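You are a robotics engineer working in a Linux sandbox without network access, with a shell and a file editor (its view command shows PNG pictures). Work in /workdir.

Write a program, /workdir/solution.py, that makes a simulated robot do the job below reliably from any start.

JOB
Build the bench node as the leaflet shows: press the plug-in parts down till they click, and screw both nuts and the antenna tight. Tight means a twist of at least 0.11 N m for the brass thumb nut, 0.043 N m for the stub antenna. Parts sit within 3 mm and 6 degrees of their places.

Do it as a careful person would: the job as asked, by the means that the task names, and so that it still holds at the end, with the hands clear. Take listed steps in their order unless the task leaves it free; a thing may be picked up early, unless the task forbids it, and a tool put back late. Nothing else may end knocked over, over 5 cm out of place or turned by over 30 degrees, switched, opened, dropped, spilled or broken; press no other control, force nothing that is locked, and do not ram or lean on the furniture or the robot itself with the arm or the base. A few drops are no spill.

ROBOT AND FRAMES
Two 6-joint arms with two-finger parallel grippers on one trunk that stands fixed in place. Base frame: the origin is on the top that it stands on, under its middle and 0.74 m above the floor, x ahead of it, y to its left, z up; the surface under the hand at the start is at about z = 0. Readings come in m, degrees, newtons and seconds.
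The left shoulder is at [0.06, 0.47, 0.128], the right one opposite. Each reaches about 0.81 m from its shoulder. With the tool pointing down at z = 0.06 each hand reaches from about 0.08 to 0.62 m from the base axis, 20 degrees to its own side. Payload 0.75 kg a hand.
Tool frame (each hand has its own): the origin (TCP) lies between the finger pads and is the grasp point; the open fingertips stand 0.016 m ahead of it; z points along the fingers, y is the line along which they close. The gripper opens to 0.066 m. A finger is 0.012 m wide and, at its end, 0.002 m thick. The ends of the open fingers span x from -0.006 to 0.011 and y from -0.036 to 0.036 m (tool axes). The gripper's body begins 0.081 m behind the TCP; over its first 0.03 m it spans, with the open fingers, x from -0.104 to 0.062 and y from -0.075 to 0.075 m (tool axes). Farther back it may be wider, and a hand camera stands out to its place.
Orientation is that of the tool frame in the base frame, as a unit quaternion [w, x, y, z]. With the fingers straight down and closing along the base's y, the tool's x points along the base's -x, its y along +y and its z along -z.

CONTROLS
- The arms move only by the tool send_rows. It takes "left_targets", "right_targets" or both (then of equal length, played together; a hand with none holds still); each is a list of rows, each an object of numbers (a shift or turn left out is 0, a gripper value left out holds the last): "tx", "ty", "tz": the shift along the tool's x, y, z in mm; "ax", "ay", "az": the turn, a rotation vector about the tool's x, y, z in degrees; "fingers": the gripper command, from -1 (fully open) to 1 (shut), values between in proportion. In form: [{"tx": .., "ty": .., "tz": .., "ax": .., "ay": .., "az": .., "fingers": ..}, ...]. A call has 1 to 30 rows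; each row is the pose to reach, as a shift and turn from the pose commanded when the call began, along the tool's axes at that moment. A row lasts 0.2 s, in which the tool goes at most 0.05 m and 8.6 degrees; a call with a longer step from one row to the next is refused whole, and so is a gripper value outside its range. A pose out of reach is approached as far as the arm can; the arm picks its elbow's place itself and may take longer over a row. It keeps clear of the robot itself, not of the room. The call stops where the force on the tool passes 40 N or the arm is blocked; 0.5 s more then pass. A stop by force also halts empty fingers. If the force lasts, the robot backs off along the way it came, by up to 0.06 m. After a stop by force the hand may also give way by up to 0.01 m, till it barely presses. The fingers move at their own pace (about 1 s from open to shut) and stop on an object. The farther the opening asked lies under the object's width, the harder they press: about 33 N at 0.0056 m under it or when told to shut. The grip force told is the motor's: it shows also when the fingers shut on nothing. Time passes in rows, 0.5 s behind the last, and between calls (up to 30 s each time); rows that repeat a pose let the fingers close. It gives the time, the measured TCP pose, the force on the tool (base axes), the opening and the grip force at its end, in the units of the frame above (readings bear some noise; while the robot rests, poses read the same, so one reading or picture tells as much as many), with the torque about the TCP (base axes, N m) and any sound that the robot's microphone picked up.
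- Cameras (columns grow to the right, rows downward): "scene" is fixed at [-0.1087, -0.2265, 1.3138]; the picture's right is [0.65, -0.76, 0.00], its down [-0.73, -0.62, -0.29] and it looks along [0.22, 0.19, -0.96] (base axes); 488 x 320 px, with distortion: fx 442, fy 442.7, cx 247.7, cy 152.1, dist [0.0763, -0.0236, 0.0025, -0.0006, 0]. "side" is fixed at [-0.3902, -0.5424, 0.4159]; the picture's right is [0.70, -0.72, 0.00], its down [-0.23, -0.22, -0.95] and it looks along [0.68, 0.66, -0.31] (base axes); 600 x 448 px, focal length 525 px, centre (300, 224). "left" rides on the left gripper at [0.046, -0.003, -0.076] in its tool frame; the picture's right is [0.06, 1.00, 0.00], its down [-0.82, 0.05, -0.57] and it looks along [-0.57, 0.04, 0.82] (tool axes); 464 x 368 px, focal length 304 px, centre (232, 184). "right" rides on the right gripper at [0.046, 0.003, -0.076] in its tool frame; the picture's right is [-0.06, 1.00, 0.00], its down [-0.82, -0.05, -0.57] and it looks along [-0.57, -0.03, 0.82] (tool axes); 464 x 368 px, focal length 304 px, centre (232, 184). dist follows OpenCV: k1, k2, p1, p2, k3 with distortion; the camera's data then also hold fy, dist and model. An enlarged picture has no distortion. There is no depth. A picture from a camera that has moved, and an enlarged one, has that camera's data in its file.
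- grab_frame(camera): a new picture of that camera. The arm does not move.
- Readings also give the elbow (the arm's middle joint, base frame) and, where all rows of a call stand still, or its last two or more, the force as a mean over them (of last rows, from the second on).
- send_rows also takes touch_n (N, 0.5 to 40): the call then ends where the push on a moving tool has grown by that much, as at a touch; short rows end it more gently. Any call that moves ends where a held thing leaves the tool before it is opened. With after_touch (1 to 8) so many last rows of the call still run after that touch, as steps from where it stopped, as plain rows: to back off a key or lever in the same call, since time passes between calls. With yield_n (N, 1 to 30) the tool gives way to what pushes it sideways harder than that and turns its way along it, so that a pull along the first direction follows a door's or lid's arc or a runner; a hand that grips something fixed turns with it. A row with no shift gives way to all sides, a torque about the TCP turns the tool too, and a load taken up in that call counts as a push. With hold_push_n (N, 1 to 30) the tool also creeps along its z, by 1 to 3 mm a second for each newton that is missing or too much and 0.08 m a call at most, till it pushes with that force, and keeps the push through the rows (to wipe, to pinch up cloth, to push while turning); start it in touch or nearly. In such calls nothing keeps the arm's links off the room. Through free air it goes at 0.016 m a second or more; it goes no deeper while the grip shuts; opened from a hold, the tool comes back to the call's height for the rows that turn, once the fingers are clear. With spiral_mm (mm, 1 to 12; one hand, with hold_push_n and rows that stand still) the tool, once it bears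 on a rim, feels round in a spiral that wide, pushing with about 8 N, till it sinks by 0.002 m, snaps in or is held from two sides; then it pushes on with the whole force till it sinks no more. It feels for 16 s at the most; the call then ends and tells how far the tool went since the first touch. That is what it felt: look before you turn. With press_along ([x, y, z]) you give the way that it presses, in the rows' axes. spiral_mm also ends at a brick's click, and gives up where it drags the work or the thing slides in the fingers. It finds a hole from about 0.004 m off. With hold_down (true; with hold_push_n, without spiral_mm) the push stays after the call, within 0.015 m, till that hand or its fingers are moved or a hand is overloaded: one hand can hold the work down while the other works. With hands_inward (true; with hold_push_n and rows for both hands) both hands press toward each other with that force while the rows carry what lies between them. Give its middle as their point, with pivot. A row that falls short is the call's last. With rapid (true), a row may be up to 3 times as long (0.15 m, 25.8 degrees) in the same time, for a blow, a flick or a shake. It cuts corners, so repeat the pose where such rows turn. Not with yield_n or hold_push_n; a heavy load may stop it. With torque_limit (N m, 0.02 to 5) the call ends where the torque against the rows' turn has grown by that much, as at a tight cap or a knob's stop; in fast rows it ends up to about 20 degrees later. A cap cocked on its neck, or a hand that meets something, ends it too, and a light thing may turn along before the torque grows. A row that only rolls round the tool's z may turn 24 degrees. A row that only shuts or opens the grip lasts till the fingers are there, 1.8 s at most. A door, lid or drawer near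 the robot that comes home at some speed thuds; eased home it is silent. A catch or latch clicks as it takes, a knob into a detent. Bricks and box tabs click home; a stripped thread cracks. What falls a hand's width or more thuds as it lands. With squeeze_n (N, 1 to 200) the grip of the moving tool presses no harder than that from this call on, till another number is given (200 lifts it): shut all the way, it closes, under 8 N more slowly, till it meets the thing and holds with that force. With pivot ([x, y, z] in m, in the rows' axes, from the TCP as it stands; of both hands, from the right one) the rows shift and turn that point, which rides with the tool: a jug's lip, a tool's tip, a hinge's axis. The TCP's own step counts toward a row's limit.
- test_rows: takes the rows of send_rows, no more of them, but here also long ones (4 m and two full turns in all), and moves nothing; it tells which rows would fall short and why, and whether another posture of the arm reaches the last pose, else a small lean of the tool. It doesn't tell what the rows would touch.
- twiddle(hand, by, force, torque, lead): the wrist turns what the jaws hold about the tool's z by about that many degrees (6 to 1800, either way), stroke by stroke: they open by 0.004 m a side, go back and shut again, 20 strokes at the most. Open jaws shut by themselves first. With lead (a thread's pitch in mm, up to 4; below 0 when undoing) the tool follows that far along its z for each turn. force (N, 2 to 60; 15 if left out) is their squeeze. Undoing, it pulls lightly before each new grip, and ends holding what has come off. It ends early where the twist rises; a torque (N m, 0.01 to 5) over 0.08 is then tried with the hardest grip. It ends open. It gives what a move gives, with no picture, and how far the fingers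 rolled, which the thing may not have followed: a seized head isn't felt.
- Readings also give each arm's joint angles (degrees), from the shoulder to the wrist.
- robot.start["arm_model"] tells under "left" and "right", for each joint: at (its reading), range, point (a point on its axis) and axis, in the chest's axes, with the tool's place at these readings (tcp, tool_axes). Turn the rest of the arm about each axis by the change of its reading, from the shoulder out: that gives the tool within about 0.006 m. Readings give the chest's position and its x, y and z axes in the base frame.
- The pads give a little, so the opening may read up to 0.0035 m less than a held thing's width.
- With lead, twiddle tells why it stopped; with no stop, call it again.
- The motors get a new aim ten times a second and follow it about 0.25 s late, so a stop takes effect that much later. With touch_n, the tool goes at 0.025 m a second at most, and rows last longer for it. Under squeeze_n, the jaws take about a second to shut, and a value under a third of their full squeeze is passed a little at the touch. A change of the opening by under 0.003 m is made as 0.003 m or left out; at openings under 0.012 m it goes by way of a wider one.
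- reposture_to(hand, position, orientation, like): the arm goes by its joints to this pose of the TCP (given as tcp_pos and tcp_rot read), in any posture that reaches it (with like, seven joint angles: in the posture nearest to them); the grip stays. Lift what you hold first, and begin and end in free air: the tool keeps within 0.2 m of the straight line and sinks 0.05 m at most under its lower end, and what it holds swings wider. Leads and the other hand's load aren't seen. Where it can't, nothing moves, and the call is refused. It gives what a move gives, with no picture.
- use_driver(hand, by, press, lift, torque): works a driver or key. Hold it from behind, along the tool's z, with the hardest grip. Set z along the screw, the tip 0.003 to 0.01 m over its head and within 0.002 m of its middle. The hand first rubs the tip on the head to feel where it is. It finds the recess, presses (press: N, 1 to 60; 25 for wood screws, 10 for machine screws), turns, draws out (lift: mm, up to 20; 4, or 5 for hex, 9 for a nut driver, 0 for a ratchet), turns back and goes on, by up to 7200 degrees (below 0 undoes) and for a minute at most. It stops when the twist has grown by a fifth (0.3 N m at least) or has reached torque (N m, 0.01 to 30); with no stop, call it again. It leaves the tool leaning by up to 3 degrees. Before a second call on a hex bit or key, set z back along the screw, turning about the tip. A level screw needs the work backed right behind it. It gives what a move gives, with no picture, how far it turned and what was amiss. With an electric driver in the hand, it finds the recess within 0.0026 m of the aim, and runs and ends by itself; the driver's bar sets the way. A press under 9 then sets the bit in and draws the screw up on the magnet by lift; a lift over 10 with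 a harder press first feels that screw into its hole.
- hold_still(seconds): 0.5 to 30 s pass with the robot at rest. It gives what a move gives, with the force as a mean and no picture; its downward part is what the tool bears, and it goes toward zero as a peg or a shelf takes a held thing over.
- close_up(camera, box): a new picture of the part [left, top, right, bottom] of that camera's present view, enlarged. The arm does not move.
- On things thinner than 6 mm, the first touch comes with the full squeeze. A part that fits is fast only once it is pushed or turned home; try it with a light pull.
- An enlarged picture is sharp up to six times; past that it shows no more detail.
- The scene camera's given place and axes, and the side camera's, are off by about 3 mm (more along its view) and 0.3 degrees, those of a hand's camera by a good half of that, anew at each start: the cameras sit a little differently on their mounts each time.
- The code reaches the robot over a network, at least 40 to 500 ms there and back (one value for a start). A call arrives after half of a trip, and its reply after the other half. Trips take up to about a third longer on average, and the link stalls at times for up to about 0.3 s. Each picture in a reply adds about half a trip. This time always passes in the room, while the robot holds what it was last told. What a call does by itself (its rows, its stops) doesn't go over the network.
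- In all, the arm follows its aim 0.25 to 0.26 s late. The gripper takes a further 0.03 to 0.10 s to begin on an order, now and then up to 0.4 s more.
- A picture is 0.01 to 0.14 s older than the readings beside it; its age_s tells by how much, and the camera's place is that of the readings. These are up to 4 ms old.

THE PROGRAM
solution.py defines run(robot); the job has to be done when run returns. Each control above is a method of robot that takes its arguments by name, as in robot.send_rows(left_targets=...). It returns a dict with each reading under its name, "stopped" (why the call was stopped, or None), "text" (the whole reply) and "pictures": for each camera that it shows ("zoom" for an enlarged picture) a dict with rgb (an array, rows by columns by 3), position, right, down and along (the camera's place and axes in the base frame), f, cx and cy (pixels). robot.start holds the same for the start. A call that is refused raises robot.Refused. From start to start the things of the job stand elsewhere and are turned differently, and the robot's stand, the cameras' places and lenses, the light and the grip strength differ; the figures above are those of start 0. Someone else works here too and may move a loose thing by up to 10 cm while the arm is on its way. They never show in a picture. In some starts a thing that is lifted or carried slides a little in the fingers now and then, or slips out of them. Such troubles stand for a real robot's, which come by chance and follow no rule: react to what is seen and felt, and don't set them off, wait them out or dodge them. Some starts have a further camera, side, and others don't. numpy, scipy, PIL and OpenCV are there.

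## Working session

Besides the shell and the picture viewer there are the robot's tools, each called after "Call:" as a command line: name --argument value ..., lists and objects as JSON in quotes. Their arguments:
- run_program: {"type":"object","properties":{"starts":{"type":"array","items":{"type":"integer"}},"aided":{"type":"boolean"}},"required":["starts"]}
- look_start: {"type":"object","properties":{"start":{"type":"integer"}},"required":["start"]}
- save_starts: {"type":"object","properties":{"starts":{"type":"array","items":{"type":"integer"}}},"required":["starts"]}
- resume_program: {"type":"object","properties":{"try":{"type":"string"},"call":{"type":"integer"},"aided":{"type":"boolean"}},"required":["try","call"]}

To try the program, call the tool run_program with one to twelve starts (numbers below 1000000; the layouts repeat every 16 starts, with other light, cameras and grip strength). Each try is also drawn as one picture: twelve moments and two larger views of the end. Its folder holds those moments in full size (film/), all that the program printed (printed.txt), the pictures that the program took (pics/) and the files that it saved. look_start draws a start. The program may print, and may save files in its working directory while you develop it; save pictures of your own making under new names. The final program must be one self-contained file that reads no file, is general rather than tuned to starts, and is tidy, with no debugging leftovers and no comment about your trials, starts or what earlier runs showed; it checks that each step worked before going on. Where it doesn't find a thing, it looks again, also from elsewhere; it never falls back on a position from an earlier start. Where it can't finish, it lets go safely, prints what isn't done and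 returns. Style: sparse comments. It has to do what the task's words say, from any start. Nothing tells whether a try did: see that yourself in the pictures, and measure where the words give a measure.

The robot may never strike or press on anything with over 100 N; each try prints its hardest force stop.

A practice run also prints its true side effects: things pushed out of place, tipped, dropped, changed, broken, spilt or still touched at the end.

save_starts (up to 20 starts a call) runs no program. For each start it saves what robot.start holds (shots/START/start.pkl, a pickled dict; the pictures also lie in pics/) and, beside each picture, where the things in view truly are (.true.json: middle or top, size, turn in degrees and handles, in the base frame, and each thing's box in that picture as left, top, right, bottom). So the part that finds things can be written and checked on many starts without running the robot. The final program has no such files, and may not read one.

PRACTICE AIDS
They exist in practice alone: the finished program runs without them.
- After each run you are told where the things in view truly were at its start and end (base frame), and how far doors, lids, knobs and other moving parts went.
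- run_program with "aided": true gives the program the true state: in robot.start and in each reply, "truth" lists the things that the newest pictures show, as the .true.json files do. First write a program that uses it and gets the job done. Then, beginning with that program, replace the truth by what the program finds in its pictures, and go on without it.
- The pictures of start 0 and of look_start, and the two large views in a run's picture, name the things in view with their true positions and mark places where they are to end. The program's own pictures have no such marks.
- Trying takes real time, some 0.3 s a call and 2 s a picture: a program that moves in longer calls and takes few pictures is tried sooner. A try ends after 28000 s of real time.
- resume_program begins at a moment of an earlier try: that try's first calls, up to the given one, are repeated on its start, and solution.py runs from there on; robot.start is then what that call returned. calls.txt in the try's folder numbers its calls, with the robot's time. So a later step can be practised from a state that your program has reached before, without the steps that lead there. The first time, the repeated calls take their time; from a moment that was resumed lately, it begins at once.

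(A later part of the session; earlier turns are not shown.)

```bash
cd /workdir; ls; ls runs | tail -30; wc -l src/*.py; for s in 33 35 40; do echo "=== $s"; grep -E "BUTTER|FOUND|TROUBLE|CRASH|GAVE UP|nudge|=====" runs/029_start$s/log.txt | cut -c1-220; done
```

```text
build.py
dev
layouts
lg.sh
mont.py
old
pics
runs
shots
solution.py
src
start0
truthtab.py
026_start26
026_start27
026_start28
026_start29
026_start30
026_start31
027_start32
027_start33
027_start34
027_start35
027_start36
027_start37
027_start38
027_start39
027_start40
027_start42
027_start43
027_start44
029_start32
029_start33
029_start34
029_start35
029_start36
029_start37
029_start38
029_start39
029_start40
029_start42
029_start43
029_start44
    81 src/a_geom.py
    55 src/b_kin.py
   155 src/c_shape.py
   230 src/d_parts.py
   340 src/e_vision.py
   258 src/f_arm.py
   253 src/g_plan.py
    45 src/h_sight.py
   118 src/h_zfind.py
   228 src/i_bench.py
   228 src/j_fitting.py
   217 src/k_job.py
  2208 total
=== 33
[93 229s c32] ===== computer board
[138 331s c40] ===== cooler
[191 433s c44] ===== spacer
[230 508s c47] ===== spacer
[264 573s c50] ===== controller board
[278 609s c52] BUTTER controller board [109.25 116.45  54.22]
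[278 609s c52] TROUBLE butter
[283 618s c54] FOUND controller board True [104.81 104.74   9.12] [-0.01  0.36  0.93] TRUTH [(array([109., 102.,  40.]), -75.0, 21, 277), (array([103., 104.,   8.]), -81.0, 21, 283)]
[336 726s c59] ===== nut
[349 755s c59] BUTTER nut [ 177.16 -201.36   24.32]
[349 755s c59] TROUBLE butter
[354 764s c60] FOUND nut True [ 175.39 -200.69    9.01] [-0. -0.  1.] TRUTH [(array([ 265., -236.,    8.]), 30.0, 0, 354), (array([ 174., -202.,    8.]), 117.0, 0, 354)]
[455 1018s c67] ===== nut
[552 1255s c75] ===== three-pole plug
[588 1331s c77] BUTTER three-pole plug [ 284.89 -185.94   94.8 ]
[588 1331s c77] TROUBLE butter
[591 1335s c78] FOUND three-pole plug True [ 269.61 -185.29    9.45] [ 1.    0.01 -0.01] TRUTH [(array([ 285., -187.,   91.]), -4.0, 1, 587), (array([ 269., -185.,    6.]), -6.0, 90, 591)]
[678 1512s c84] ===== four-pole plug
[740 1641s c89] BUTTER four-pole plug [254.26 -56.34  59.15]
[740 1641s c89] TROUBLE butter
[754 1668s c91] FOUND four-pole plug True [ 266.62 -268.52   12.53] [-0. -0.  1.] TRUTH [(array([ 267., -268.,   16.]), -61.0, 1, 746), (array([ 266., -270.,   11.]), -60.0, 0, 754)]
[794 1753s c94] ===== radio
[807 1778s c96] BUTTER radio [ 169.01 -404.45   33.42]
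[807 1778s c96] TROUBLE butter
[814 1790s c97] FOUND radio True [ 169.22 -404.9    10.12] [0. 0. 1.] TRUTH [(array([ 169., -405.,   28.]), 99.0, 0, 806), (array([ 169., -406.,   10.]), 94.0, 0, 814)]
[873 1908s c100] ===== fan
[894 1956s c101] BUTTER fan [416.43  37.16  86.72]
[894 1956s c101] TROUBLE butter
[899 1964s c102] FOUND fan True [416.32  38.9    9.19] [-0.01 -0.04  1.  ] TRUTH [(array([415.,  39.,  77.]), -1.0, 1, 893), (array([415.,  39.,  10.]), -5.0, 0, 899)]
[966 2110s c105] ===== antenna
[990 2160s c107] BUTTER antenna [ 244.96 -143.48   82.28]
[990 2160s c107] TROUBLE butter
[1011 2200s c119] FOUND antenna True [ 266.61 -143.18   52.51] [-0.96 -0.01  0.29] TRUTH [(array([ 242., -146.,   79.]), 1.0, 0, 989), (array([ 266., -144.,   54.]), -2.0, 73, 1011)]
[1011 2200s c120] TROUBLE no finger gets at the antenna
[1013 2206s c122] FOUND antenna True [ 266.52 -142.68   53.71] [-0.98  0.05  0.22] TRUTH [(array([ 242., -146.,   79.]), 1.0, 0, 989), (array([ 266., -144.,   54.]), -2.0, 73, 1013)]
[1013 2206s c124] TROUBLE no finger gets at the antenna
[1015 2213s c125] FOUND antenna True [ 266.58 -142.93   54.18] [-0.95 -0.06  0.31] TRUTH [(array([ 242., -146.,   79.]), 1.0, 0, 989), (array([ 266., -144.,   54.]), -2.0, 73, 1015)]
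[1015 2213s c127] TROUBLE no finger gets at the antenna
[1019 2226s c130] FOUND antenna True [ 266.51 -142.52   52.28] [-0.97  0.02  0.26] TRUTH [(array([ 242., -146.,   79.]), 1.0, 0, 989), (array([ 266., -144.,   54.]), -2.0, 73, 1019)]
[1019 2226s c132] TROUBLE no finger gets at the antenna
[1023 2238s c135] FOUND antenna True [ 266.86 -143.05   53.67] [-0.97  0.08  0.22] TRUTH [(array([ 242., -146.,   79.]), 1.0, 0, 989), (array([ 266., -144.,   54.]), -2.0, 73, 1023)]
[1023 2238s c137] TROUBLE no finger gets at the antenna
[1027 2251s c141] FOUND antenna True [ 266.97 -143.49   52.79] [-0.96  0.05  0.27] TRUTH [(array([ 242., -146.,   79.]), 1.0, 0, 989), (array([ 266., -144.,   54.]), -2.0, 73, 1027)]
[1027 2251s c142] TROUBLE no finger gets at the antenna
[1031 2264s c146] FOUND antenna True [ 266.17 -142.99   53.1 ] [-0.95  0.08  0.31] TRUTH [(array([ 242., -146.,   79.]), 1.0, 0, 989), (array([ 266., -144.,   54.]), -2.0, 73, 1031)]
[1031 2264s c148] TROUBLE no finger gets at the antenna
[1035 2277s c152] FOUND antenna True [ 266.5  -142.31   51.71] [-0.97 -0.    0.25] TRUTH [(array([ 242., -146.,   79.]), 1.0, 0, 989), (array([ 266., -144.,   54.]), -2.0, 73, 1035)]
[1035 2277s c153] TROUBLE no finger gets at the antenna
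[1039 2289s c157] FOUND antenna True [ 266.91 -143.12   53.53] [-0.97  0.09  0.21] TRUTH [(array([ 242., -146.,   79.]), 1.0, 0, 989), (array([ 266., -144.,   54.]), -2.0, 73, 1039)]
[1039 2289s c158] TROUBLE no finger gets at the antenna
[1059 2334s c173] FOUND antenna True [ 266.62 -142.98   54.14] [-0.97  0.07  0.25] TRUTH [(array([ 242., -146.,   79.]), 1.0, 0, 989), (array([ 266., -144.,   54.]), -2.0, 73, 1059)]
[1059 2334s c175] TROUBLE no finger gets at the antenna
[1219 2632s c206] FOUND antenna False [ 266.62 -142.98   54.14] [-0.97  0.07  0.25] TRUTH [(array([ 242., -146.,   79.]), 1.0, 0, 989), (array([ 266., -144.,   54.]), -2.0, 73, 1219)]
[1219 2632s c206] TROUBLE the antenna is nowhere in sight
[1223 2642s c209] FOUND antenna True [ 268.18 -143.46   52.75] [-0.99  0.01  0.15] TRUTH [(array([ 242., -146.,   79.]), 1.0, 0, 989), (array([ 266., -144.,   54.]), -2.0, 73, 1223)]
[1223 2642s c211] TROUBLE no finger gets at the antenna
[1227 2654s c214] FOUND antenna True [ 268.24 -143.36   51.57] [-0.97  0.12  0.2 ] TRUTH [(array([ 242., -146.,   79.]), 1.0, 0, 989), (array([ 266., -144.,   54.]), -2.0, 73, 1227)]
[1227 2654s c215] TROUBLE no finger gets at the antenna
[1229 2660s c217] FOUND antenna True [ 268.36 -144.19   49.92] [-0.96  0.02  0.26] TRUTH [(array([ 242., -146.,   79.]), 1.0, 0, 989), (array([ 266., -144.,   54.]), -2.0, 73, 1229)]
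[1229 2660s c219] TROUBLE no finger gets at the antenna
[1231 2665s c220] FOUND antenna True [ 267.82 -144.22   49.75] [-0.97  0.04  0.25] TRUTH [(array([ 242., -146.,   79.]), 1.0, 0, 989), (array([ 266., -144.,   54.]), -2.0, 73, 1231)]
[1231 2665s c220] GAVE UP antenna
=== 35
[88 169s c24] ===== computer board
[128 239s c35] BUTTER computer board [267.99  52.24  59.99]
[128 239s c35] TROUBLE butter
[133 247s c36] FOUND computer board True [267.69  58.73  29.42] [-0. -0.  1.] TRUTH [(array([262.,  55.,  66.]), -88.0, 0, 127), (array([262.,  59.,  31.]), -88.0, 0, 133)]
[175 319s c39] ===== cooler
[244 440s c44] ===== spacer
[284 504s c46] ===== spacer
[300 537s c50] BUTTER spacer [295.88  22.61  55.81]
[300 537s c50] TROUBLE butter
[305 544s c50] FOUND spacer True [308.95  11.58   6.24] [-1. -0. -0.] TRUTH [(array([303.,  13.,   6.]), 167.0, 90, 305), (array([ 171., -136.,   25.]), 43.0, 0, 305)]
[395 698s c61] ===== controller board
[421 747s c63] BUTTER controller board [ 204.71 -169.     48.51]
[421 747s c63] TROUBLE butter
[436 774s c66] FOUND controller board True [127.64  -4.76   9.5 ] [0.02 0.36 0.93] TRUTH [(array([122.,  -2.,  15.]), 126.0, 19, 427), (array([122.,  -4.,   8.]), 126.0, 21, 436)]
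[477 844s c69] TROUBLE the controller board is not on its seat
[479 848s c73] FOUND controller board True [ 202.32 -183.73   30.32] [-0.02  0.    1.  ] TRUTH [(array([ 197., -183.,   37.]), -92.0, 2, 466), (array([ 197., -183.,   32.]), -92.0, 0, 479)]
[520 914s c76] TROUBLE the controller board is not on its seat
[522 918s c80] FOUND controller board True [ 204.8  -183.27   38.47] [ 0.01 -0.14  0.99] TRUTH [(array([ 197., -180.,   40.]), -93.0, 2, 515), (array([ 199., -182.,   36.]), -91.0, 10, 522)]
[604 1056s c83] TROUBLE the controller board found no way into its seat
[618 1074s c87] FOUND controller board True [ 203.22 -184.78   35.99] [ 0.02 -0.18  0.98] TRUTH [(array([ 199., -182.,   42.]), -91.0, 11, 610), (array([ 198., -183.,   36.]), -92.0, 10, 618)]
[697 1204s c90] TROUBLE the controller board found no way into its seat
[712 1224s c95] FOUND controller board True [ 202.55 -184.79   37.82] [-0.02 -0.22  0.98] TRUTH [(array([ 198., -183.,   42.]), -92.0, 10, 703), (array([ 198., -184.,   36.]), -92.0, 10, 712)]
[791 1359s c97] TROUBLE the controller board found no way into its seat
[805 1378s c102] FOUND controller board True [ 204.66 -183.65   38.04] [-0.01 -0.15  0.99] TRUTH [(array([ 198., -183.,   43.]), -92.0, 11, 797), (array([ 199., -183.,   36.]), -92.0, 10, 805)]
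[890 1520s c104] TROUBLE the controller board found no way into its seat
[904 1541s c109] FOUND controller board True [ 203.07 -185.42   36.29] [ 0.02 -0.19  0.98] TRUTH [(array([ 199., -184.,   43.]), -91.0, 10, 896), (array([ 198., -184.,   36.]), -92.0, 10, 904)]
[985 1676s c112] TROUBLE the controller board found no way into its seat
[999 1694s c113] FOUND controller board True [ 203.21 -185.02   35.45] [-0.02 -0.08  1.  ] TRUTH [(array([ 198., -184.,   41.]), -91.0, 11, 991), (array([ 198., -184.,   36.]), -92.0, 10, 999)]
[1087 1837s c116] TROUBLE the controller board found no way into its seat
[1101 1857s c121] FOUND controller board True [ 202.59 -185.28   35.84] [ 0.01 -0.17  0.98] TRUTH [(array([ 199., -183.,   43.]), -92.0, 11, 1093), (array([ 197., -184.,   36.]), -92.0, 10, 1101)]
[1182 1999s c124] TROUBLE the controller board found no way into its seat
[1196 2018s c129] FOUND controller board True [ 202.22 -185.49   36.41] [ 0.01 -0.19  0.98] TRUTH [(array([ 199., -183.,   43.]), -92.0, 11, 1188), (array([ 197., -185.,   36.]), -92.0, 10, 1196)]
[1285 2166s c134] TROUBLE the controller board found no way into its seat
[1299 2184s c138] FOUND controller board True [ 202.8  -185.52   37.54] [ 0.01 -0.17  0.99] TRUTH [(array([ 197., -184.,   43.]), -92.0, 11, 1291), (array([ 197., -185.,   36.]), -92.0, 10, 1299)]
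[1383 2332s c141] TROUBLE the controller board found no way into its seat
[1397 2351s c146] FOUND controller board True [ 202.64 -185.87   35.91] [-0.02 -0.2   0.98] TRUTH [(array([ 198., -184.,   42.]), -92.0, 11, 1389), (array([ 197., -185.,   36.]), -92.0, 10, 1397)]
[1479 2492s c149] TROUBLE the controller board found no way into its seat
[1493 2512s c150] FOUND controller board True [ 202.76 -185.59   35.05] [-0.03 -0.04  1.  ] TRUTH [(array([ 198., -184.,   43.]), -92.0, 11, 1485), (array([ 197., -185.,   36.]), -92.0, 10, 1493)]
[1495 2517s c151] TROUBLE the chassis is not where it was
[1499 2526s c155] FOUND controller board True [ 201.88 -186.04   36.24] [ 0.01 -0.19  0.98] TRUTH [(array([ 198., -184.,   43.]), -92.0, 11, 1485), (array([ 197., -185.,   36.]), -92.0, 10, 1499)]
[1499 2526s c155] GAVE UP controller board
=== 40
[90 204s c37] ===== computer board
[134 290s c45] ===== cooler
[151 324s c47] BUTTER cooler [ 227.28 -104.93   78.04]
[151 324s c47] TROUBLE butter
[156 332s c48] FOUND cooler True [ 226.37 -101.58   22.3 ] [0.   0.01 1.  ] TRUTH [(array([ 227., -103.,   76.]), 86.0, 1, 150), (array([ 227., -103.,   23.]), 86.0, 0, 156), (array([ 191., -700.,   48.]), -90.0, 0, 45)]
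[156 332s c49] nudge right [-0.77  0.64  0.  ] 15.00
[166 359s c53] FOUND cooler True [191.84 -88.94  18.4 ] [-0.04  0.    1.  ] TRUTH [(array([ 227., -103.,   23.]), 86.0, 0, 159), (array([195., -89.,  23.]), 89.0, 0, 166), (array([ 191., -700.,   48.]), -90.0, 0, 45)]
[176 380s c54] TROUBLE stopped in row 3 (right hand): the force on the tool passed its limit at 43 N (the readings are from after the stop); the commanded pose is now the measured one
[198 424s c71] FOUND cooler True [193.77 -89.12  21.15] [0.01 0.02 1.  ] TRUTH [(array([ 227., -103.,   23.]), 86.0, 0, 159), (array([196., -90.,  23.]), 89.0, 0, 198), (array([ 191., -700.,   48.]), -90.0, 0, 45)]
[209 453s c72] TROUBLE stopped in row 7 (right hand): the force on the tool passed its limit at 40 N (the readings are from after the stop); the commanded pose is now the measured one
[215 465s c76] FOUND cooler True [195.33 -89.7   23.31] [0. 0. 1.] TRUTH [(array([ 227., -103.,   23.]), 86.0, 0, 159), (array([196., -90.,  23.]), 89.0, 0, 215), (array([ 191., -700.,   48.]), -90.0, 0, 45)]
[224 493s c77] TROUBLE the fingers missed the cooler
[230 505s c80] FOUND cooler True [195.02 -88.72  22.87] [0.   0.01 1.  ] TRUTH [(array([ 227., -103.,   23.]), 86.0, 0, 159), (array([196., -90.,  23.]), 89.0, 0, 230), (array([ 191., -700.,   48.]), -90.0, 0, 45)]
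[239 530s c81] TROUBLE the fingers missed the cooler
[245 541s c85] FOUND cooler True [195.26 -88.36  22.01] [ 0. -0.  1.] TRUTH [(array([ 227., -103.,   23.]), 86.0, 0, 159), (array([197., -89.,  23.]), 86.0, 0, 245), (array([ 191., -700.,   48.]), -90.0, 0, 45)]
[253 558s c86] TROUBLE stopped in row 6 (right hand): the force on the tool passed its limit at 41 N (the readings are from after the stop); the commanded pose is now the measured one
[259 570s c90] FOUND cooler True [195.37 -88.67  22.95] [-0. -0.  1.] TRUTH [(array([ 227., -103.,   23.]), 86.0, 0, 159), (array([197., -90.,  23.]), 86.0, 0, 259), (array([ 191., -700.,   48.]), -90.0, 0, 45)]
[266 588s c92] TROUBLE stopped in row 6 (right hand): the force on the tool passed its limit at 40 N (the readings are from after the stop); the commanded pose is now the measured one
[272 599s c95] FOUND cooler True [195.34 -88.9   22.89] [0. 0. 1.] TRUTH [(array([ 227., -103.,   23.]), 86.0, 0, 159), (array([197., -89.,  23.]), 85.0, 0, 272), (array([ 191., -700.,   48.]), -90.0, 0, 45)]
[284 628s c97] TROUBLE stopped in row 5 (right hand): the force on the tool passed its limit at 40 N (the readings are from after the stop); the commanded pose is now the measured one
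[290 640s c101] FOUND cooler True [196.43 -88.33  22.89] [-0.   -0.02  1.  ] TRUTH [(array([ 227., -103.,   23.]), 86.0, 0, 159), (array([198., -89.,  23.]), 86.0, 0, 290), (array([ 191., -700.,   48.]), -90.0, 0, 45)]
[300 666s c102] TROUBLE stopped in row 7 (right hand): the force on the tool passed its limit at 40 N (the readings are from after the stop); the commanded pose is now the measured one
[304 672s c104] FOUND cooler True [196.56 -88.12  21.57] [0.02 0.04 1.  ] TRUTH [(array([ 227., -103.,   23.]), 86.0, 0, 159), (array([198., -89.,  23.]), 86.0, 0, 304), (array([ 191., -700.,   48.]), -90.0, 0, 45)]
[311 694s c105] TROUBLE stopped in row 3 (left hand): the force on the tool passed its limit at 51 N (the readings are from after the stop); the commanded pose is now the measured one
[317 704s c108] FOUND cooler True [195.3  -91.33  21.69] [ 0. -0.  1.] TRUTH [(array([198., -89.,  23.]), 86.0, 0, 309), (array([199., -93.,  23.]), 87.0, 0, 317), (array([ 191., -700.,   48.]), -90.0, 0, 45)]
[326 728s c110] TROUBLE stopped in row 6 (right hand): the force on the tool passed its limit at 42 N (the readings are from after the stop); the commanded pose is now the measured one
[330 735s c113] FOUND cooler True [197.04 -91.77  22.6 ] [ 0. -0.  1.] TRUTH [(array([ 227., -103.,   23.]), 86.0, 0, 159), (array([198., -93.,  23.]), 87.0, 0, 330), (array([ 191., -700.,   48.]), -90.0, 0, 45)]
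[347 776s c114] TROUBLE the fingers can't get level with the cooler
[351 785s c116] FOUND cooler True [198.02 -96.2   23.5 ] [-0. -0.  1.] TRUTH [(array([197., -93.,  23.]), 84.0, 0, 348), (array([199., -97.,  23.]), 87.0, 0, 351), (array([ 191., -700.,   48.]), -90.0, 0, 45)]
[363 812s c118] TROUBLE stopped in row 4 (right hand): the force on the tool passed its limit at 41 N (the readings are from after the stop); the commanded pose is now the measured one
[383 853s c133] FOUND cooler True [197.28 -95.86  21.14] [0.01 0.02 1.  ] TRUTH [(array([197., -93.,  23.]), 84.0, 0, 348), (array([199., -97.,  23.]), 86.0, 0, 383), (array([ 191., -700.,   48.]), -90.0, 0, 45)]
[383 853s c135] nudge right [-0.5  -0.87  0.  ] 0.00
[394 885s c135] GAVE UP cooler
[395 886s c135] ===== spacer
[425 942s c140] TROUBLE the fingers can't get level with the spacer
[426 942s c140] TROUBLE stopped in row 1 (right hand): the force on the tool passed its limit at 46 N (the readings are from after the stop); the commanded pose is now the measured one
[442 978s c141] TROUBLE stopped in row 3 (right hand): the force on the tool passed its limit at 40 N (the readings are from after the stop); the commanded pose is now the measured one
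[455 1004s c142] TROUBLE stopped in row 4 (right hand): the force on the tool passed its limit at 40 N (the readings are from after the stop); the commanded pose is now the measured one
[471 1037s c143] BUTTER spacer [ 158.29 -187.07   46.45]
[471 1037s c143] TROUBLE butter
[476 1044s c143] FOUND spacer True [ 159.97 -203.49    7.92] [-1. -0. -0.] TRUTH [(array([ 157., -203.,    6.]), 178.0, 90, 476), (array([245.,  10.,  10.]), 45.0, 0, 476)]
[492 1079s c145] TROUBLE the fingers can't get level with the spacer
[496 1086s c146] FOUND spacer True [ 158.52 -202.67    6.55] [-1.  0.  0.] TRUTH [(array([ 157., -203.,    6.]), 178.0, 90, 496), (array([245.,  10.,  10.]), 45.0, 0, 496)]
[512 1119s c148] TROUBLE the fingers can't get level with the spacer
[516 1127s c149] FOUND spacer True [ 158.8  -203.47    6.53] [-1.  0.  0.] TRUTH [(array([ 157., -203.,    6.]), 178.0, 90, 516), (array([245.,  10.,  10.]), 45.0, 0, 516)]
[578 1244s c156] TROUBLE the node is not where it was
[608 1298s c160] FOUND spacer True [ 271.69 -268.78   12.84] [0.01 0.01 1.  ] TRUTH [(array([ 268., -272.,   10.]), -38.0, 0, 608), (array([245.,  10.,  10.]), 45.0, 0, 608)]
[669 1402s c164] ===== spacer
[723 1489s c169] TROUBLE the spacer doesn't go home
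[730 1505s c171] TROUBLE a pose was out of reach
[732 1508s c171] TROUBLE a pose was out of reach
[855 1700s c189] ===== controller board
[873 1740s c192] BUTTER controller board [367.5  215.38  43.57]
[873 1740s c192] TROUBLE butter
[878 1747s c193] FOUND controller board True [352.35 214.38   8.43] [0.   0.37 0.93] TRUTH [(array([358., 207.,  27.]), -161.0, 20, 872), (array([359., 213.,   8.]), -161.0, 21, 878)]
[940 1863s c197] ===== nut
[958 1895s c198] BUTTER nut [ 325.71 -206.32   89.2 ]
[958 1895s c198] TROUBLE butter
[963 1903s c199] FOUND nut True [ 324.23 -206.89   16.72] [ 0. -0.  1.] TRUTH [(array([459.,  19.,   8.]), -10.0, 0, 963), (array([ 323., -210.,   16.]), -131.0, 0, 963)]
[1066 2154s c205] ===== nut
[1184 2440s c215] ===== three-pole plug
[1218 2505s c218] BUTTER three-pole plug [ 262.32 -124.19   48.74]
[1218 2505s c218] TROUBLE butter
[1223 2513s c219] FOUND three-pole plug True [ 259.4  -126.02    7.87] [1.   0.   0.01] TRUTH [(array([ 259., -129.,   46.]), -178.0, 90, 1217), (array([ 259., -129.,    6.]), -152.0, 90, 1223)]
[1281 2628s c223] ===== four-pole plug
[1384 2809s c254] BUTTER four-pole plug [ 226.58 -120.77   87.43]
[1384 2809s c254] TROUBLE butter
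[1391 2824s c258] FOUND four-pole plug True [ 241.01 -124.63   12.04] [ 0.01 -1.    0.  ] TRUTH [(array([ 226., -123.,   83.]), 19.0, 94, 1383), (array([ 242., -127.,   11.]), 19.0, 90, 1391)]
[1469 2969s c264] ===== radio
[1473 2982s c271] TROUBLE no finger gets at the radio
[1475 2988s c274] TROUBLE no finger gets at the radio
[1477 2994s c276] TROUBLE no finger gets at the radio
[1479 3000s c279] TROUBLE no finger gets at the radio
[1481 3006s c281] TROUBLE no finger gets at the radio
[1483 3012s c283] TROUBLE no finger gets at the radio
[1485 3018s c286] TROUBLE no finger gets at the radio
[1489 3028s c289] TROUBLE no finger gets at the radio
[1491 3033s c291] TROUBLE no finger gets at the radio
[1493 3040s c294] TROUBLE no finger gets at the radio
[1495 3046s c296] TROUBLE no finger gets at the radio
[1497 3051s c299] TROUBLE no finger gets at the radio
[1499 3058s c301] TROUBLE no finger gets at the radio
[1501 3064s c304] TROUBLE no finger gets at the radio
[1503 3069s c306] TROUBLE no finger gets at the radio
[1503 3069s c306] GAVE UP radio
[1504 3073s c306] ===== fan
[1548 3151s c310] ===== antenna
```

```bash
cd /workdir; cp -r src old/src_ctx10; cat src/k_job.py src/j_fitting.py
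```

```text
# ---------------------------------------------------------------- the job

class Job(Bench):
    def confirm(self, thing, seen):
        if not seen:
            thing.sure = False
            raise Trouble("the " + thing.kind.name + " is not where it was")

    def pick(self, arm, thing, grip, tool):
        G = inv(thing.T) @ tool
        self.travel(arm, tool @ shift(z=-BACK))
        self.confirm(thing, self.check(arm, thing, 12))
        relief = self.relief(thing)
        opening = next((w for w in np.minimum(grip.width + np.array([20, 13]), grip.widest)
                        if relief.over(relief.near, thing.T @ G, finger_points(w + 2)) > 0.5), grip.width + 2 * PLAY)
        arm.move(thing.T @ G @ shift(z=-16), opening=opening)
        self.check(arm, thing, 2)
        thing.origin, thing.sure = thing.T, False
        arm.move(shift(z=4) @ thing.T @ G, 6)
        arm.poise(thing.T @ G, PAD, 0.7, 7)
        arm.settle(thing.T @ G, PAD)
        note("pick miss", arm.miss(thing.T @ G), "force", arm.force)  #D
        if not -3 < arm.miss(thing.T @ G)[2] < 4:
            raise Trouble("the fingers can't get level with the " + thing.kind.name)
        arm.fingers(0)
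        note("gripped", thing.kind.name, arm.width, grip.width, arm.reply[arm.side + "_gripper_force"], "force", arm.force, "moved", arm.miss(thing.T @ G))  #D
        if abs(arm.width + 1.5 - grip.width) > 4:
            raise Trouble("the fingers missed the " + thing.kind.name)
        hold, point = inv(arm.pose) @ thing.T, apply(G @ inv(grip.G), grip.point)
        R = swing(hold[:3, :3] @ G[:3, 1], Y) @ hold[:3, :3]
        arm.load, arm.hold = thing, pose(R, apply(hold, point) * (1, 0, 1) - R @ point)
        arm.move(shift(z=LIFT) @ arm.pose, 8)
        self.check_hold(arm)

    def put(self, arm, poses, extra=0.0):
        """Put the load down in the best of the given poses."""
        thing = arm.load
        costs, tools = grip_costs(arm, self.relief(), thing.kind, [arm.grip], poses, slack=2.0)
        costs = costs + np.reshape(extra, (-1, 1, 1))
        if not np.isfinite(costs.min()):
            raise Trouble("the " + thing.kind.name + " can't be put down there")
        goal = tools.reshape(-1, 4, 4)[costs.argmin()] @ arm.hold
        self.travel(arm, shift(z=LIFT) @ goal @ inv(arm.hold))
        self.check_hold(arm)
        tool = goal @ inv(arm.hold)
        arm.move(shift(z=6) @ tool, free=False)
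        for _ in range(6):
            height = -arm.miss(tool)[2]
            arm.dip(min(max(height, 0) + 1.5, 5))
            note("put", arm.miss(tool), arm.force)  #D
            if height + arm.miss(tool)[2] < 0.5 * min(max(height, 0) + 1.5, 5):
                break
        arm.let_go(PLAY)
        thing.T = shift(*-arm.miss(tool)[:2]) @ goal
        arm.move(arm.pose @ shift(z=-BACK), 8)
        arm.fingers(WIDEST)
        thing.sure = self.check(arm, thing, 8)

    def nudge(self, thing):
        pushed = [other for other in self.things if other is thing or thing.seated and other.seated]
        arm, tool, way = plan_nudge(self.arms, self.relief(), self.relief(*pushed), thing)
        note("nudge", arm.side, way, lean_of(tool))  #D
        self.travel(arm, tool @ shift(z=-BACK))
        thing.sure = False
        arm.move(tool @ shift(z=-12), opening=0)
        arm.move(tool, 4, free=False)
        arm.settle(tool, TIPS)
        arm.move(shift(*way * NUDGE) @ tool, 4, free=False)
        self.place(thing, shift(*way * (NUDGE - 8)) @ thing.T)
        arm.move(shift(*way * -5) @ arm.pose @ shift(z=-BACK), 8)
        arm.fingers(WIDEST)

    def recover(self):
        """Bring the hands clear and put back what they hold."""
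        for arm in self.arms:
            thing = arm.load
            if thing:
                arm.fingers(0)
                if arm.width < 1:
                    arm.load, thing.T = None, thing.kind.resting(np.eye(3), *apply(arm.pose, PAD)[:2])
                    thing.missing = not thing.seated
                elif thing.seated and thing is not self.chassis:
                    arm.let_go(2)
            if self.relief().clearance(arm.pose, arm.width) < 25:
                ways = [shift(z=LIFT) @ arm.pose, arm.pose @ shift(z=-BACK)][::1 if arm.load else -1]
                if not arm.load:
                    arm.fingers(min(arm.width + 6, WIDEST))
                arm.move(max(ways, key=lambda T: min(arm.room(T), 0)), 8)
            if arm.load:
                self.check_hold(arm)
                poses, extra = stages(self.relief(), thing.kind)
                self.put(arm, [thing.origin, *poses], [0, *extra + 2])
                thing.sure = False

    def shift_chassis(self, shunned):
        """Move the chassis to where the arms can work on it."""
        relief = self.relief(self.chassis)
        poses, extra = sites(self.arms, relief, self.chassis)
        leave = np.array([(grip_costs(arm, relief, CHASSIS, CHASSIS.grips, poses)[0][..., 0] + 3 * extra[:, None]).min(0)
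                          for arm in self.arms])
        arm, grip, tool, stage = plan_carry(self.arms, relief, self.chassis, leave - leave.min(), shunned)
        shunned.append((arm, tool))
        self.pick(arm, self.chassis, grip, tool)
        self.put(arm, *(([stage], 0) if stage is not None else (poses, 3 * extra)))
        shunned.pop()

    def seat_costs(self, arm, step, relief, grips, slack=0.0):
        goal = self.the(step.base).T @ step.seat
        costs, tools = grip_costs(arm, relief, step.kind, grips, [shift(z=step.drop) @ goal], step.depth + 25, 4.0, 2.0, slack)
        tools = shift(z=-step.drop) @ tools
        if step.twist:
            costs += np.abs(arm.joints(tools)[..., 5] + 150) / 200
            costs[lean_of(tools) > 4] = np.inf
        return costs[0], tools[0]

    def carry(self, step, thing, shunned):
        """Take the part to its seat or to a stage on the way there."""
        relief = self.relief(thing)
        ends = [self.seat_costs(arm, step, relief, step.kind.grips) for arm in self.arms]
        direct, thing.sure = np.array([costs.min(1) for costs, _ in ends]), False
        if not np.isfinite(direct.min()):
            raise NoGrip(self.chassis)
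        arm, grip, tool, stage = plan_carry(self.arms, relief, thing, direct, shunned)
        if stage is None and step.kind in BOARDS:
            costs, tools = (table[step.kind.grips.index(grip)] for table in ends[self.arms.index(arm)])
            for height, doubt in ((60, 10), (12, 6)):
                T = shift(z=step.depth + height) @ tools[costs.argmin()]
                if arm.room(T) > 0:
                    self.travel(arm, T)
                    self.confirm(self.chassis, self.check_node(arm, doubt))
        shunned.append((arm, tool))
        self.pick(arm, thing, grip, tool)
        if stage is None:
            costs, tools = self.seat_costs(arm, step, self.relief(), [arm.grip], 2.2)
            if not np.isfinite(costs.min()):
                raise Trouble("the " + thing.kind.name + " sits badly in the fingers")
            Fitting(self, arm, step, thing, tools[0, costs.argmin()]).insert()
        else:
            self.put(arm, [stage])
            shunned.pop()

    def return_to(self, step, thing):
        """Go back to a part that is on its seat but not yet home."""
        ends = [self.seat_costs(arm, step, self.relief(thing), step.kind.grips, 1.0) for arm in self.arms]
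        a = np.argmin([costs.min() for costs, _ in ends])
        arm, (costs, tools) = self.arms[a], ends[a]
        if not np.isfinite(costs.min()):
            raise Trouble("no hand gets at the " + thing.kind.name)
        g, s = np.unravel_index(costs.argmin(), costs.shape)
        self.travel(arm, tools[g, s] @ shift(z=-BACK))
        self.confirm(self.chassis, self.check_node(arm, 10, thing))
        arm.hold = inv(step.kind.grips[g].G)
        Fitting(self, arm, step, thing, tools[g, s]).finish()

    def advance(self, step, thing, shunned):
        """Do the next thing that this step needs."""
        if not self.chassis.sure:
            self.find(self.chassis)
        elif step is STEPS[0] and not thing.seated and site_costs(self.arms, self.chassis.T[None])[0] > 1.2:
            self.shift_chassis(shunned)
        elif thing.seated:
            self.return_to(step, thing)
        elif not thing.sure:
            self.find(thing)
            off = apply(inv(self.the(step.base).T @ step.seat) @ thing.T, np.zeros(3))
            thing.seated = bool(step.twist) and norm(off[:2]) < 6 and abs(off[2]) < step.depth + 2 and thing.T[2, 2] > 0.97
        else:
            self.carry(step, thing, shunned)

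    def persist(self, action, tries):
        """Repeat an action till it tells that it is done, clearing up after each trouble."""
        tidy = True
        for _ in range(tries):
            try:
                if not tidy:
                    self.recover()
                tidy = True
                if action():
                    return True
            except Exception as trouble:
                print(trouble)
                note("TROUBLE", trouble if isinstance(trouble, Trouble) else "CRASH " + traceback.format_exc())  #D
                tidy = False
        return False

    def prepare(self):
        for arm in self.arms:
            self.park(arm)
        self.working = None
        any(self.calibrate(level) for level in (REST_TOP, REST_TOP, 0.0, REST_TOP))
        self.survey()
        return True

    def fit(self, step):
        thing, shunned = next(thing for thing in self.things if thing.kind is step.kind and not thing.fast), []

        def attempt():
            try:
                self.advance(step, thing, shunned)
            except NoGrip as stuck:
                self.nudge(stuck.thing)
            return thing.fast

        return self.persist(attempt, 30)

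    def retire(self):
        self.recover()
        for arm in sorted(self.arms, key=lambda arm: arm is not self.working):
            self.park(arm)
        return True


def run(robot):
    job = Job(robot)
    left = list(itertools.dropwhile(job.fit, STEPS)) if job.persist(job.prepare, 3) else STEPS
    job.persist(job.retire, 4)
    print("Not fitted: " + ", ".join(step.kind.name for step in left) if left else "The bench node is built.")
# ---------------------------------------------------------------- fitting a part

ROLL = 170.0
SPOTS = np.stack(np.meshgrid(*[np.arange(-3, 3.1, 0.25)] * 2), -1)


class Fitting:
    """A part's way from over its seat to being fast in it."""

    def __init__(self, bench, arm, step, thing, tool):
        self.bench, self.arm, self.step, self.thing = bench, arm, step, thing
        self.turned, self.clicks = inv(self.seat) @ tool @ arm.hold, arm.clicks
        self.belief = (1 + norm(SPOTS, axis=2) ** 2) ** -2.5

    @property
    def clicked(self):
        return self.arm.clicks > self.clicks

    @property
    def seat(self):
        return self.bench.the(self.step.base).T @ self.step.seat

    @property
    def foot(self):
        """Where the part first meets its seat, in the tool's frame."""
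        return apply(self.arm.hold @ inv(self.turned), self.step.foot)

    @property
    def offset(self):
        return apply(inv(self.seat) @ self.arm.pose, self.foot) - self.step.foot

    def part(self, height, aside=(0, 0)):
        return self.seat @ shift(*aside, height) @ self.turned

    def tool(self, height, aside=(0, 0)):
        return self.part(height, aside) @ inv(self.arm.hold)

    def look(self, doubt):
        """A board hides the node, which was looked at before taking it."""
        self.bench.check_hold(self.arm)
        return self.step.kind in BOARDS or self.bench.check_node(self.arm, doubt)

    def approach(self):
        arm, bench, depth = self.arm, self.bench, self.step.depth
        if self.step.kind not in BOARDS:
            eye, load = pose(self.tool(0)[:3, :3]) @ arm.eye, apply(arm.hold, self.thing.kind.hull)
            ray = eye[:3, :3] @ unit(np.array([0, -0.36, 1]))
            ways = np.array([pose(self.tool(0)[:3, :3], apply(self.seat, Z * depth) - ray * distance - eye[:3, 3])
                             for distance in (135, 150, 125, 170, 190)] + [self.tool(depth + 25)])
            good = (arm.room(ways) > 0) & (bench.relief().clearance(ways, arm.width, load) > 4)
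            bench.travel(arm, ways[good.argmax() if good.any() else -1])
            if not self.look(8) and not bench.check_node(arm, 20):
                bench.chassis.sure = False
                raise Trouble("the node is not where it was")
        bench.travel(arm, self.tool(depth + 20))
        if self.step.kind in BOARDS:
            self.look(0)
        arm.move(self.tool(depth + 6), 6)
        self.look(2.5)

    def peck(self, tries):
        """Touch down lightly where the opening is likeliest; tells whether the part seems to enter."""
        arm, depth = self.arm, self.step.depth
        aside = SPOTS.reshape(-1, 2)[cv2.GaussianBlur(self.belief, (0, 0), 2.5).argmax()]
        arm.poise(self.tool(depth, aside), self.foot, 0.4)
        note("hover", aside, self.offset - Z * depth, rotvec(arm.pose @ inv(self.tool(0))), arm.force)  #D
        for _ in range(3):
            arm.dip(min(self.offset[2] - depth + 3.3, 4.5), self.foot)
            note("dip", self.offset - Z * depth, arm.force)  #D
            if self.offset[2] < depth - self.step.give / 2 - 0.7:
                break
        self.look(2.5)
        note("dipped", self.offset - Z * depth, arm.force)  #D
        self.belief *= np.where(norm(SPOTS - self.offset[:2], axis=2) < 0.9, 0.2, 1)
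        aside, sunk = norm(self.offset[:2]), depth - self.offset[2]
        if self.step.forces is CLICK:
            return sunk > 0.4 and aside < 2.5 or sunk > -0.4 - 0.3 * tries and aside < 1.6
        return sunk > self.step.give / 2 and aside < (4 if self.step.kind in BOARDS else 2.5)

    def press(self, point, forces):
        """Press harder and harder till it clicks, or the hand slips aside."""
        start = apply(self.arm.pose, point)
        for force in forces:
            if not self.clicked and norm((apply(self.arm.pose, point) - start)[:2]) < 3:
                self.arm.push(force, point)
                note("push", force, self.offset, self.arm.force)  #D
        self.arm.push(0, point)

    def lower(self):
        """Bring a part that has entered down to its seat; tells whether it went in."""
        arm, step = self.arm, self.step
        start = self.offset[2]
        for height in np.linspace(start, max(step.drop, 2.5), int(start / 12) + 2)[1:] if start > 7 else ():
            arm.move(self.tool(height), 3, free=False)
            note("down", height, self.offset, arm.force)  #D
            if self.offset[2] > height + 3:
                break
        if step.forces:
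            arm.dip(min(self.offset[2], 3) + 1.5, self.foot)
            note("lowered", self.offset, arm.force)  #D
            point = apply(arm.hold, (-15, 0, 0)) if step.kind in BOARDS else self.foot
            self.press(point, step.forces[:2])
            if step.forces[2:] and not self.clicked and self.offset[2] < step.depth - 1.2:
                self.press(point, step.forces[2:])
        return self.clicked or self.offset[2] < step.depth - 2.2

    def unwind(self):
        self.arm.roll(-ROLL - self.arm.aim[5], int((self.arm.aim[5] + ROLL) / 23) + 2)

    def regrip(self, height):
        """Turn the open hand back and take the part anew, as low as the board allows."""
        arm, bench, thing = self.arm, self.bench, self.thing
        self.unwind()
        thing.T = self.part(height)
        bench.chassis.sure = bench.check_node(arm, 4, thing)
        point = apply(self.seat, thing.kind.grips[0].point + Z * max(height - 2.5, -1))
        goal = pose(swing(arm.pose[:3, 2], -self.seat[:3, 2]) @ arm.pose[:3, :3], point) @ shift(*-AXLE)
        miss = arm.miss(goal, AXLE)
        note("regrip", height, miss)  #D
        if norm(miss[:2]) > 1.2 or not -4 < miss[2] < 1.5:
            arm.poise(goal, AXLE, 0.6, 6)
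        arm.settle(goal, AXLE)
        arm.fingers(0)
        note("  miss", arm.miss(goal, AXLE), arm.width)  #D
        if abs(arm.width + 1.5 - thing.kind.grips[0].width) > 3:
            raise Trouble("the fingers missed the " + thing.kind.name)
        arm.load, arm.hold = thing, inv(arm.pose) @ self.part(height)

    def screw(self, caught=np.inf):
        """Quick strokes till the twist rises, then a slow one that has to meet more than the twist asked for.

        A first stroke that leaves the part higher than caught is undone; tells whether the thread took."""
        arm, step, snug = self.arm, self.step, False
        for n in range(18):
            pace = 2.5 if snug else np.interp(step.twist, (0.04, 0.1), (8, 12))
            arm.push(12 if snug or self.offset[2] < 2 else 7, self.foot)
            span = min(ROLL - arm.aim[5], 30 * pace)
            resisted = arm.roll(span, int(span / pace - 0.01) + 1, torque_limit=step.twist * (1.45 if snug else 0.55))
            height, drag = self.offset[2], self.seat[:3, :3] @ (self.offset * (1, 1, 0))
            note("stroke", "snug" if snug else "", "resisted", resisted, arm.q[5], self.offset, arm.width)  #D
            if snug and resisted and height > step.home:
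                raise Trouble("the " + self.thing.kind.name + " is tight but seems high")
            # Fingers that slid far down may be rubbing on the board.
            if snug and resisted and height > -2:
                self.thing.fast = True
                return True
            arm.push(0, self.foot)
            if n == 0 and height > caught:
                self.unwind()
                return False
            arm.let_go(3)
            self.bench.place(self.bench.chassis, shift(*drag) @ self.bench.chassis.T)
            snug = resisted
            self.regrip(max(height, 0))
        raise Trouble("the " + self.thing.kind.name + " doesn't get tight")

    def tamp(self):
        """Press on the part with the shut fingertips."""
        arm, top = self.arm, apply(self.thing.T @ inv(self.turned), self.step.top)
        tool = pose(swing(arm.pose[:3, 2], -Z) @ arm.pose[:3, :3], top) @ shift(*-TIPS)
        arm.move(shift(z=12) @ tool, opening=0)
        arm.poise(shift(z=2) @ tool, TIPS, 1.0, 5)
        arm.dip(2 - arm.miss(tool, TIPS)[2], TIPS)
        try:
            self.press(TIPS, (15, 23, 29, 34, 39) if self.step.forces is CLICK else self.step.forces)
        except Trouble as trouble:
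            print(trouble)
        self.leave()

    def leave(self):
        if self.arm.load:
            self.arm.let_go(2)
        self.thing.T = self.part(0)
        self.arm.move(self.arm.pose @ shift(z=-BACK), 8)
        self.arm.fingers(WIDEST)

    def height(self):
        """How high over its seat the part is seen. If it isn't seen there, it counts as loose again."""
        bench, thing = self.bench, self.thing
        slack = 0.5 if bench.check_node(self.arm, 5, thing) else 2.0
        view, others = self.arm.look(thing.hull(), 4 + self.step.depth / 2), bench.round_about(thing)
        found = max((refine([view], thing.kind, self.part(z), 1.5, (slack, slack, 2, 1.5, 1.5, 1.5), others)
                     for z in np.arange(0, self.step.depth + 1, 2.5)), key=lambda f: f.support)
        show(view, thing.kind, found, "height", others, self.part(0), self.seat)  #D
        points = np.array([self.step.foot, self.step.top])
        off = apply(inv(self.seat) @ found.T @ inv(self.turned), points) - points
        if found.support < 0.6 or norm(off[0, :2]) > (4.5 if thing.kind in BOARDS else 3):
            thing.seated = thing.sure = False
            raise Trouble("the " + thing.kind.name + " is not on its seat")
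        thing.T = self.part(max(off[0, 2], 0))
        return off[:, 2].max()

    def insert(self):
        """Bring the held part to its seat and home."""
        arm, step, thing = self.arm, self.step, self.thing
        self.approach()
        for n in range(8):
            thing.seated = self.peck(n)
            if thing.seated:
                thing.seated = self.screw(step.depth - step.give + 0.4 + 0.3 * n) if step.twist else self.lower()
            if thing.seated:
                break
            arm.dip(self.offset[2] - step.depth - 4.5, self.foot, free=True)
        else:
            raise Trouble("the " + thing.kind.name + " found no way into its seat")
        self.leave()
        self.finish()

    def finish(self):
        """From over a seated part: see whether it is home, and if not, make it so."""
        arm, step, thing = self.arm, self.step, self.thing
        if not (thing.fast or self.clicked):
            height = self.height()
            if step.twist:
                arm.hold = inv(arm.pose @ shift(z=BACK)) @ self.part(0)
                arm.move(self.tool(max(height, 0) + 4), 6, thing.kind.grips[0].width + 7)
                self.regrip(max(height, 0))
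                self.screw()
                self.leave()
            elif step.forces is CLICK or height > step.home:
                if step.forces:
                    self.tamp()
                if not self.clicked and self.height() > step.home:
                    thing.seated = thing.sure = False
                    raise Trouble("the " + thing.kind.name + " doesn't go home")
        thing.T, thing.fast = self.part(0), True
```

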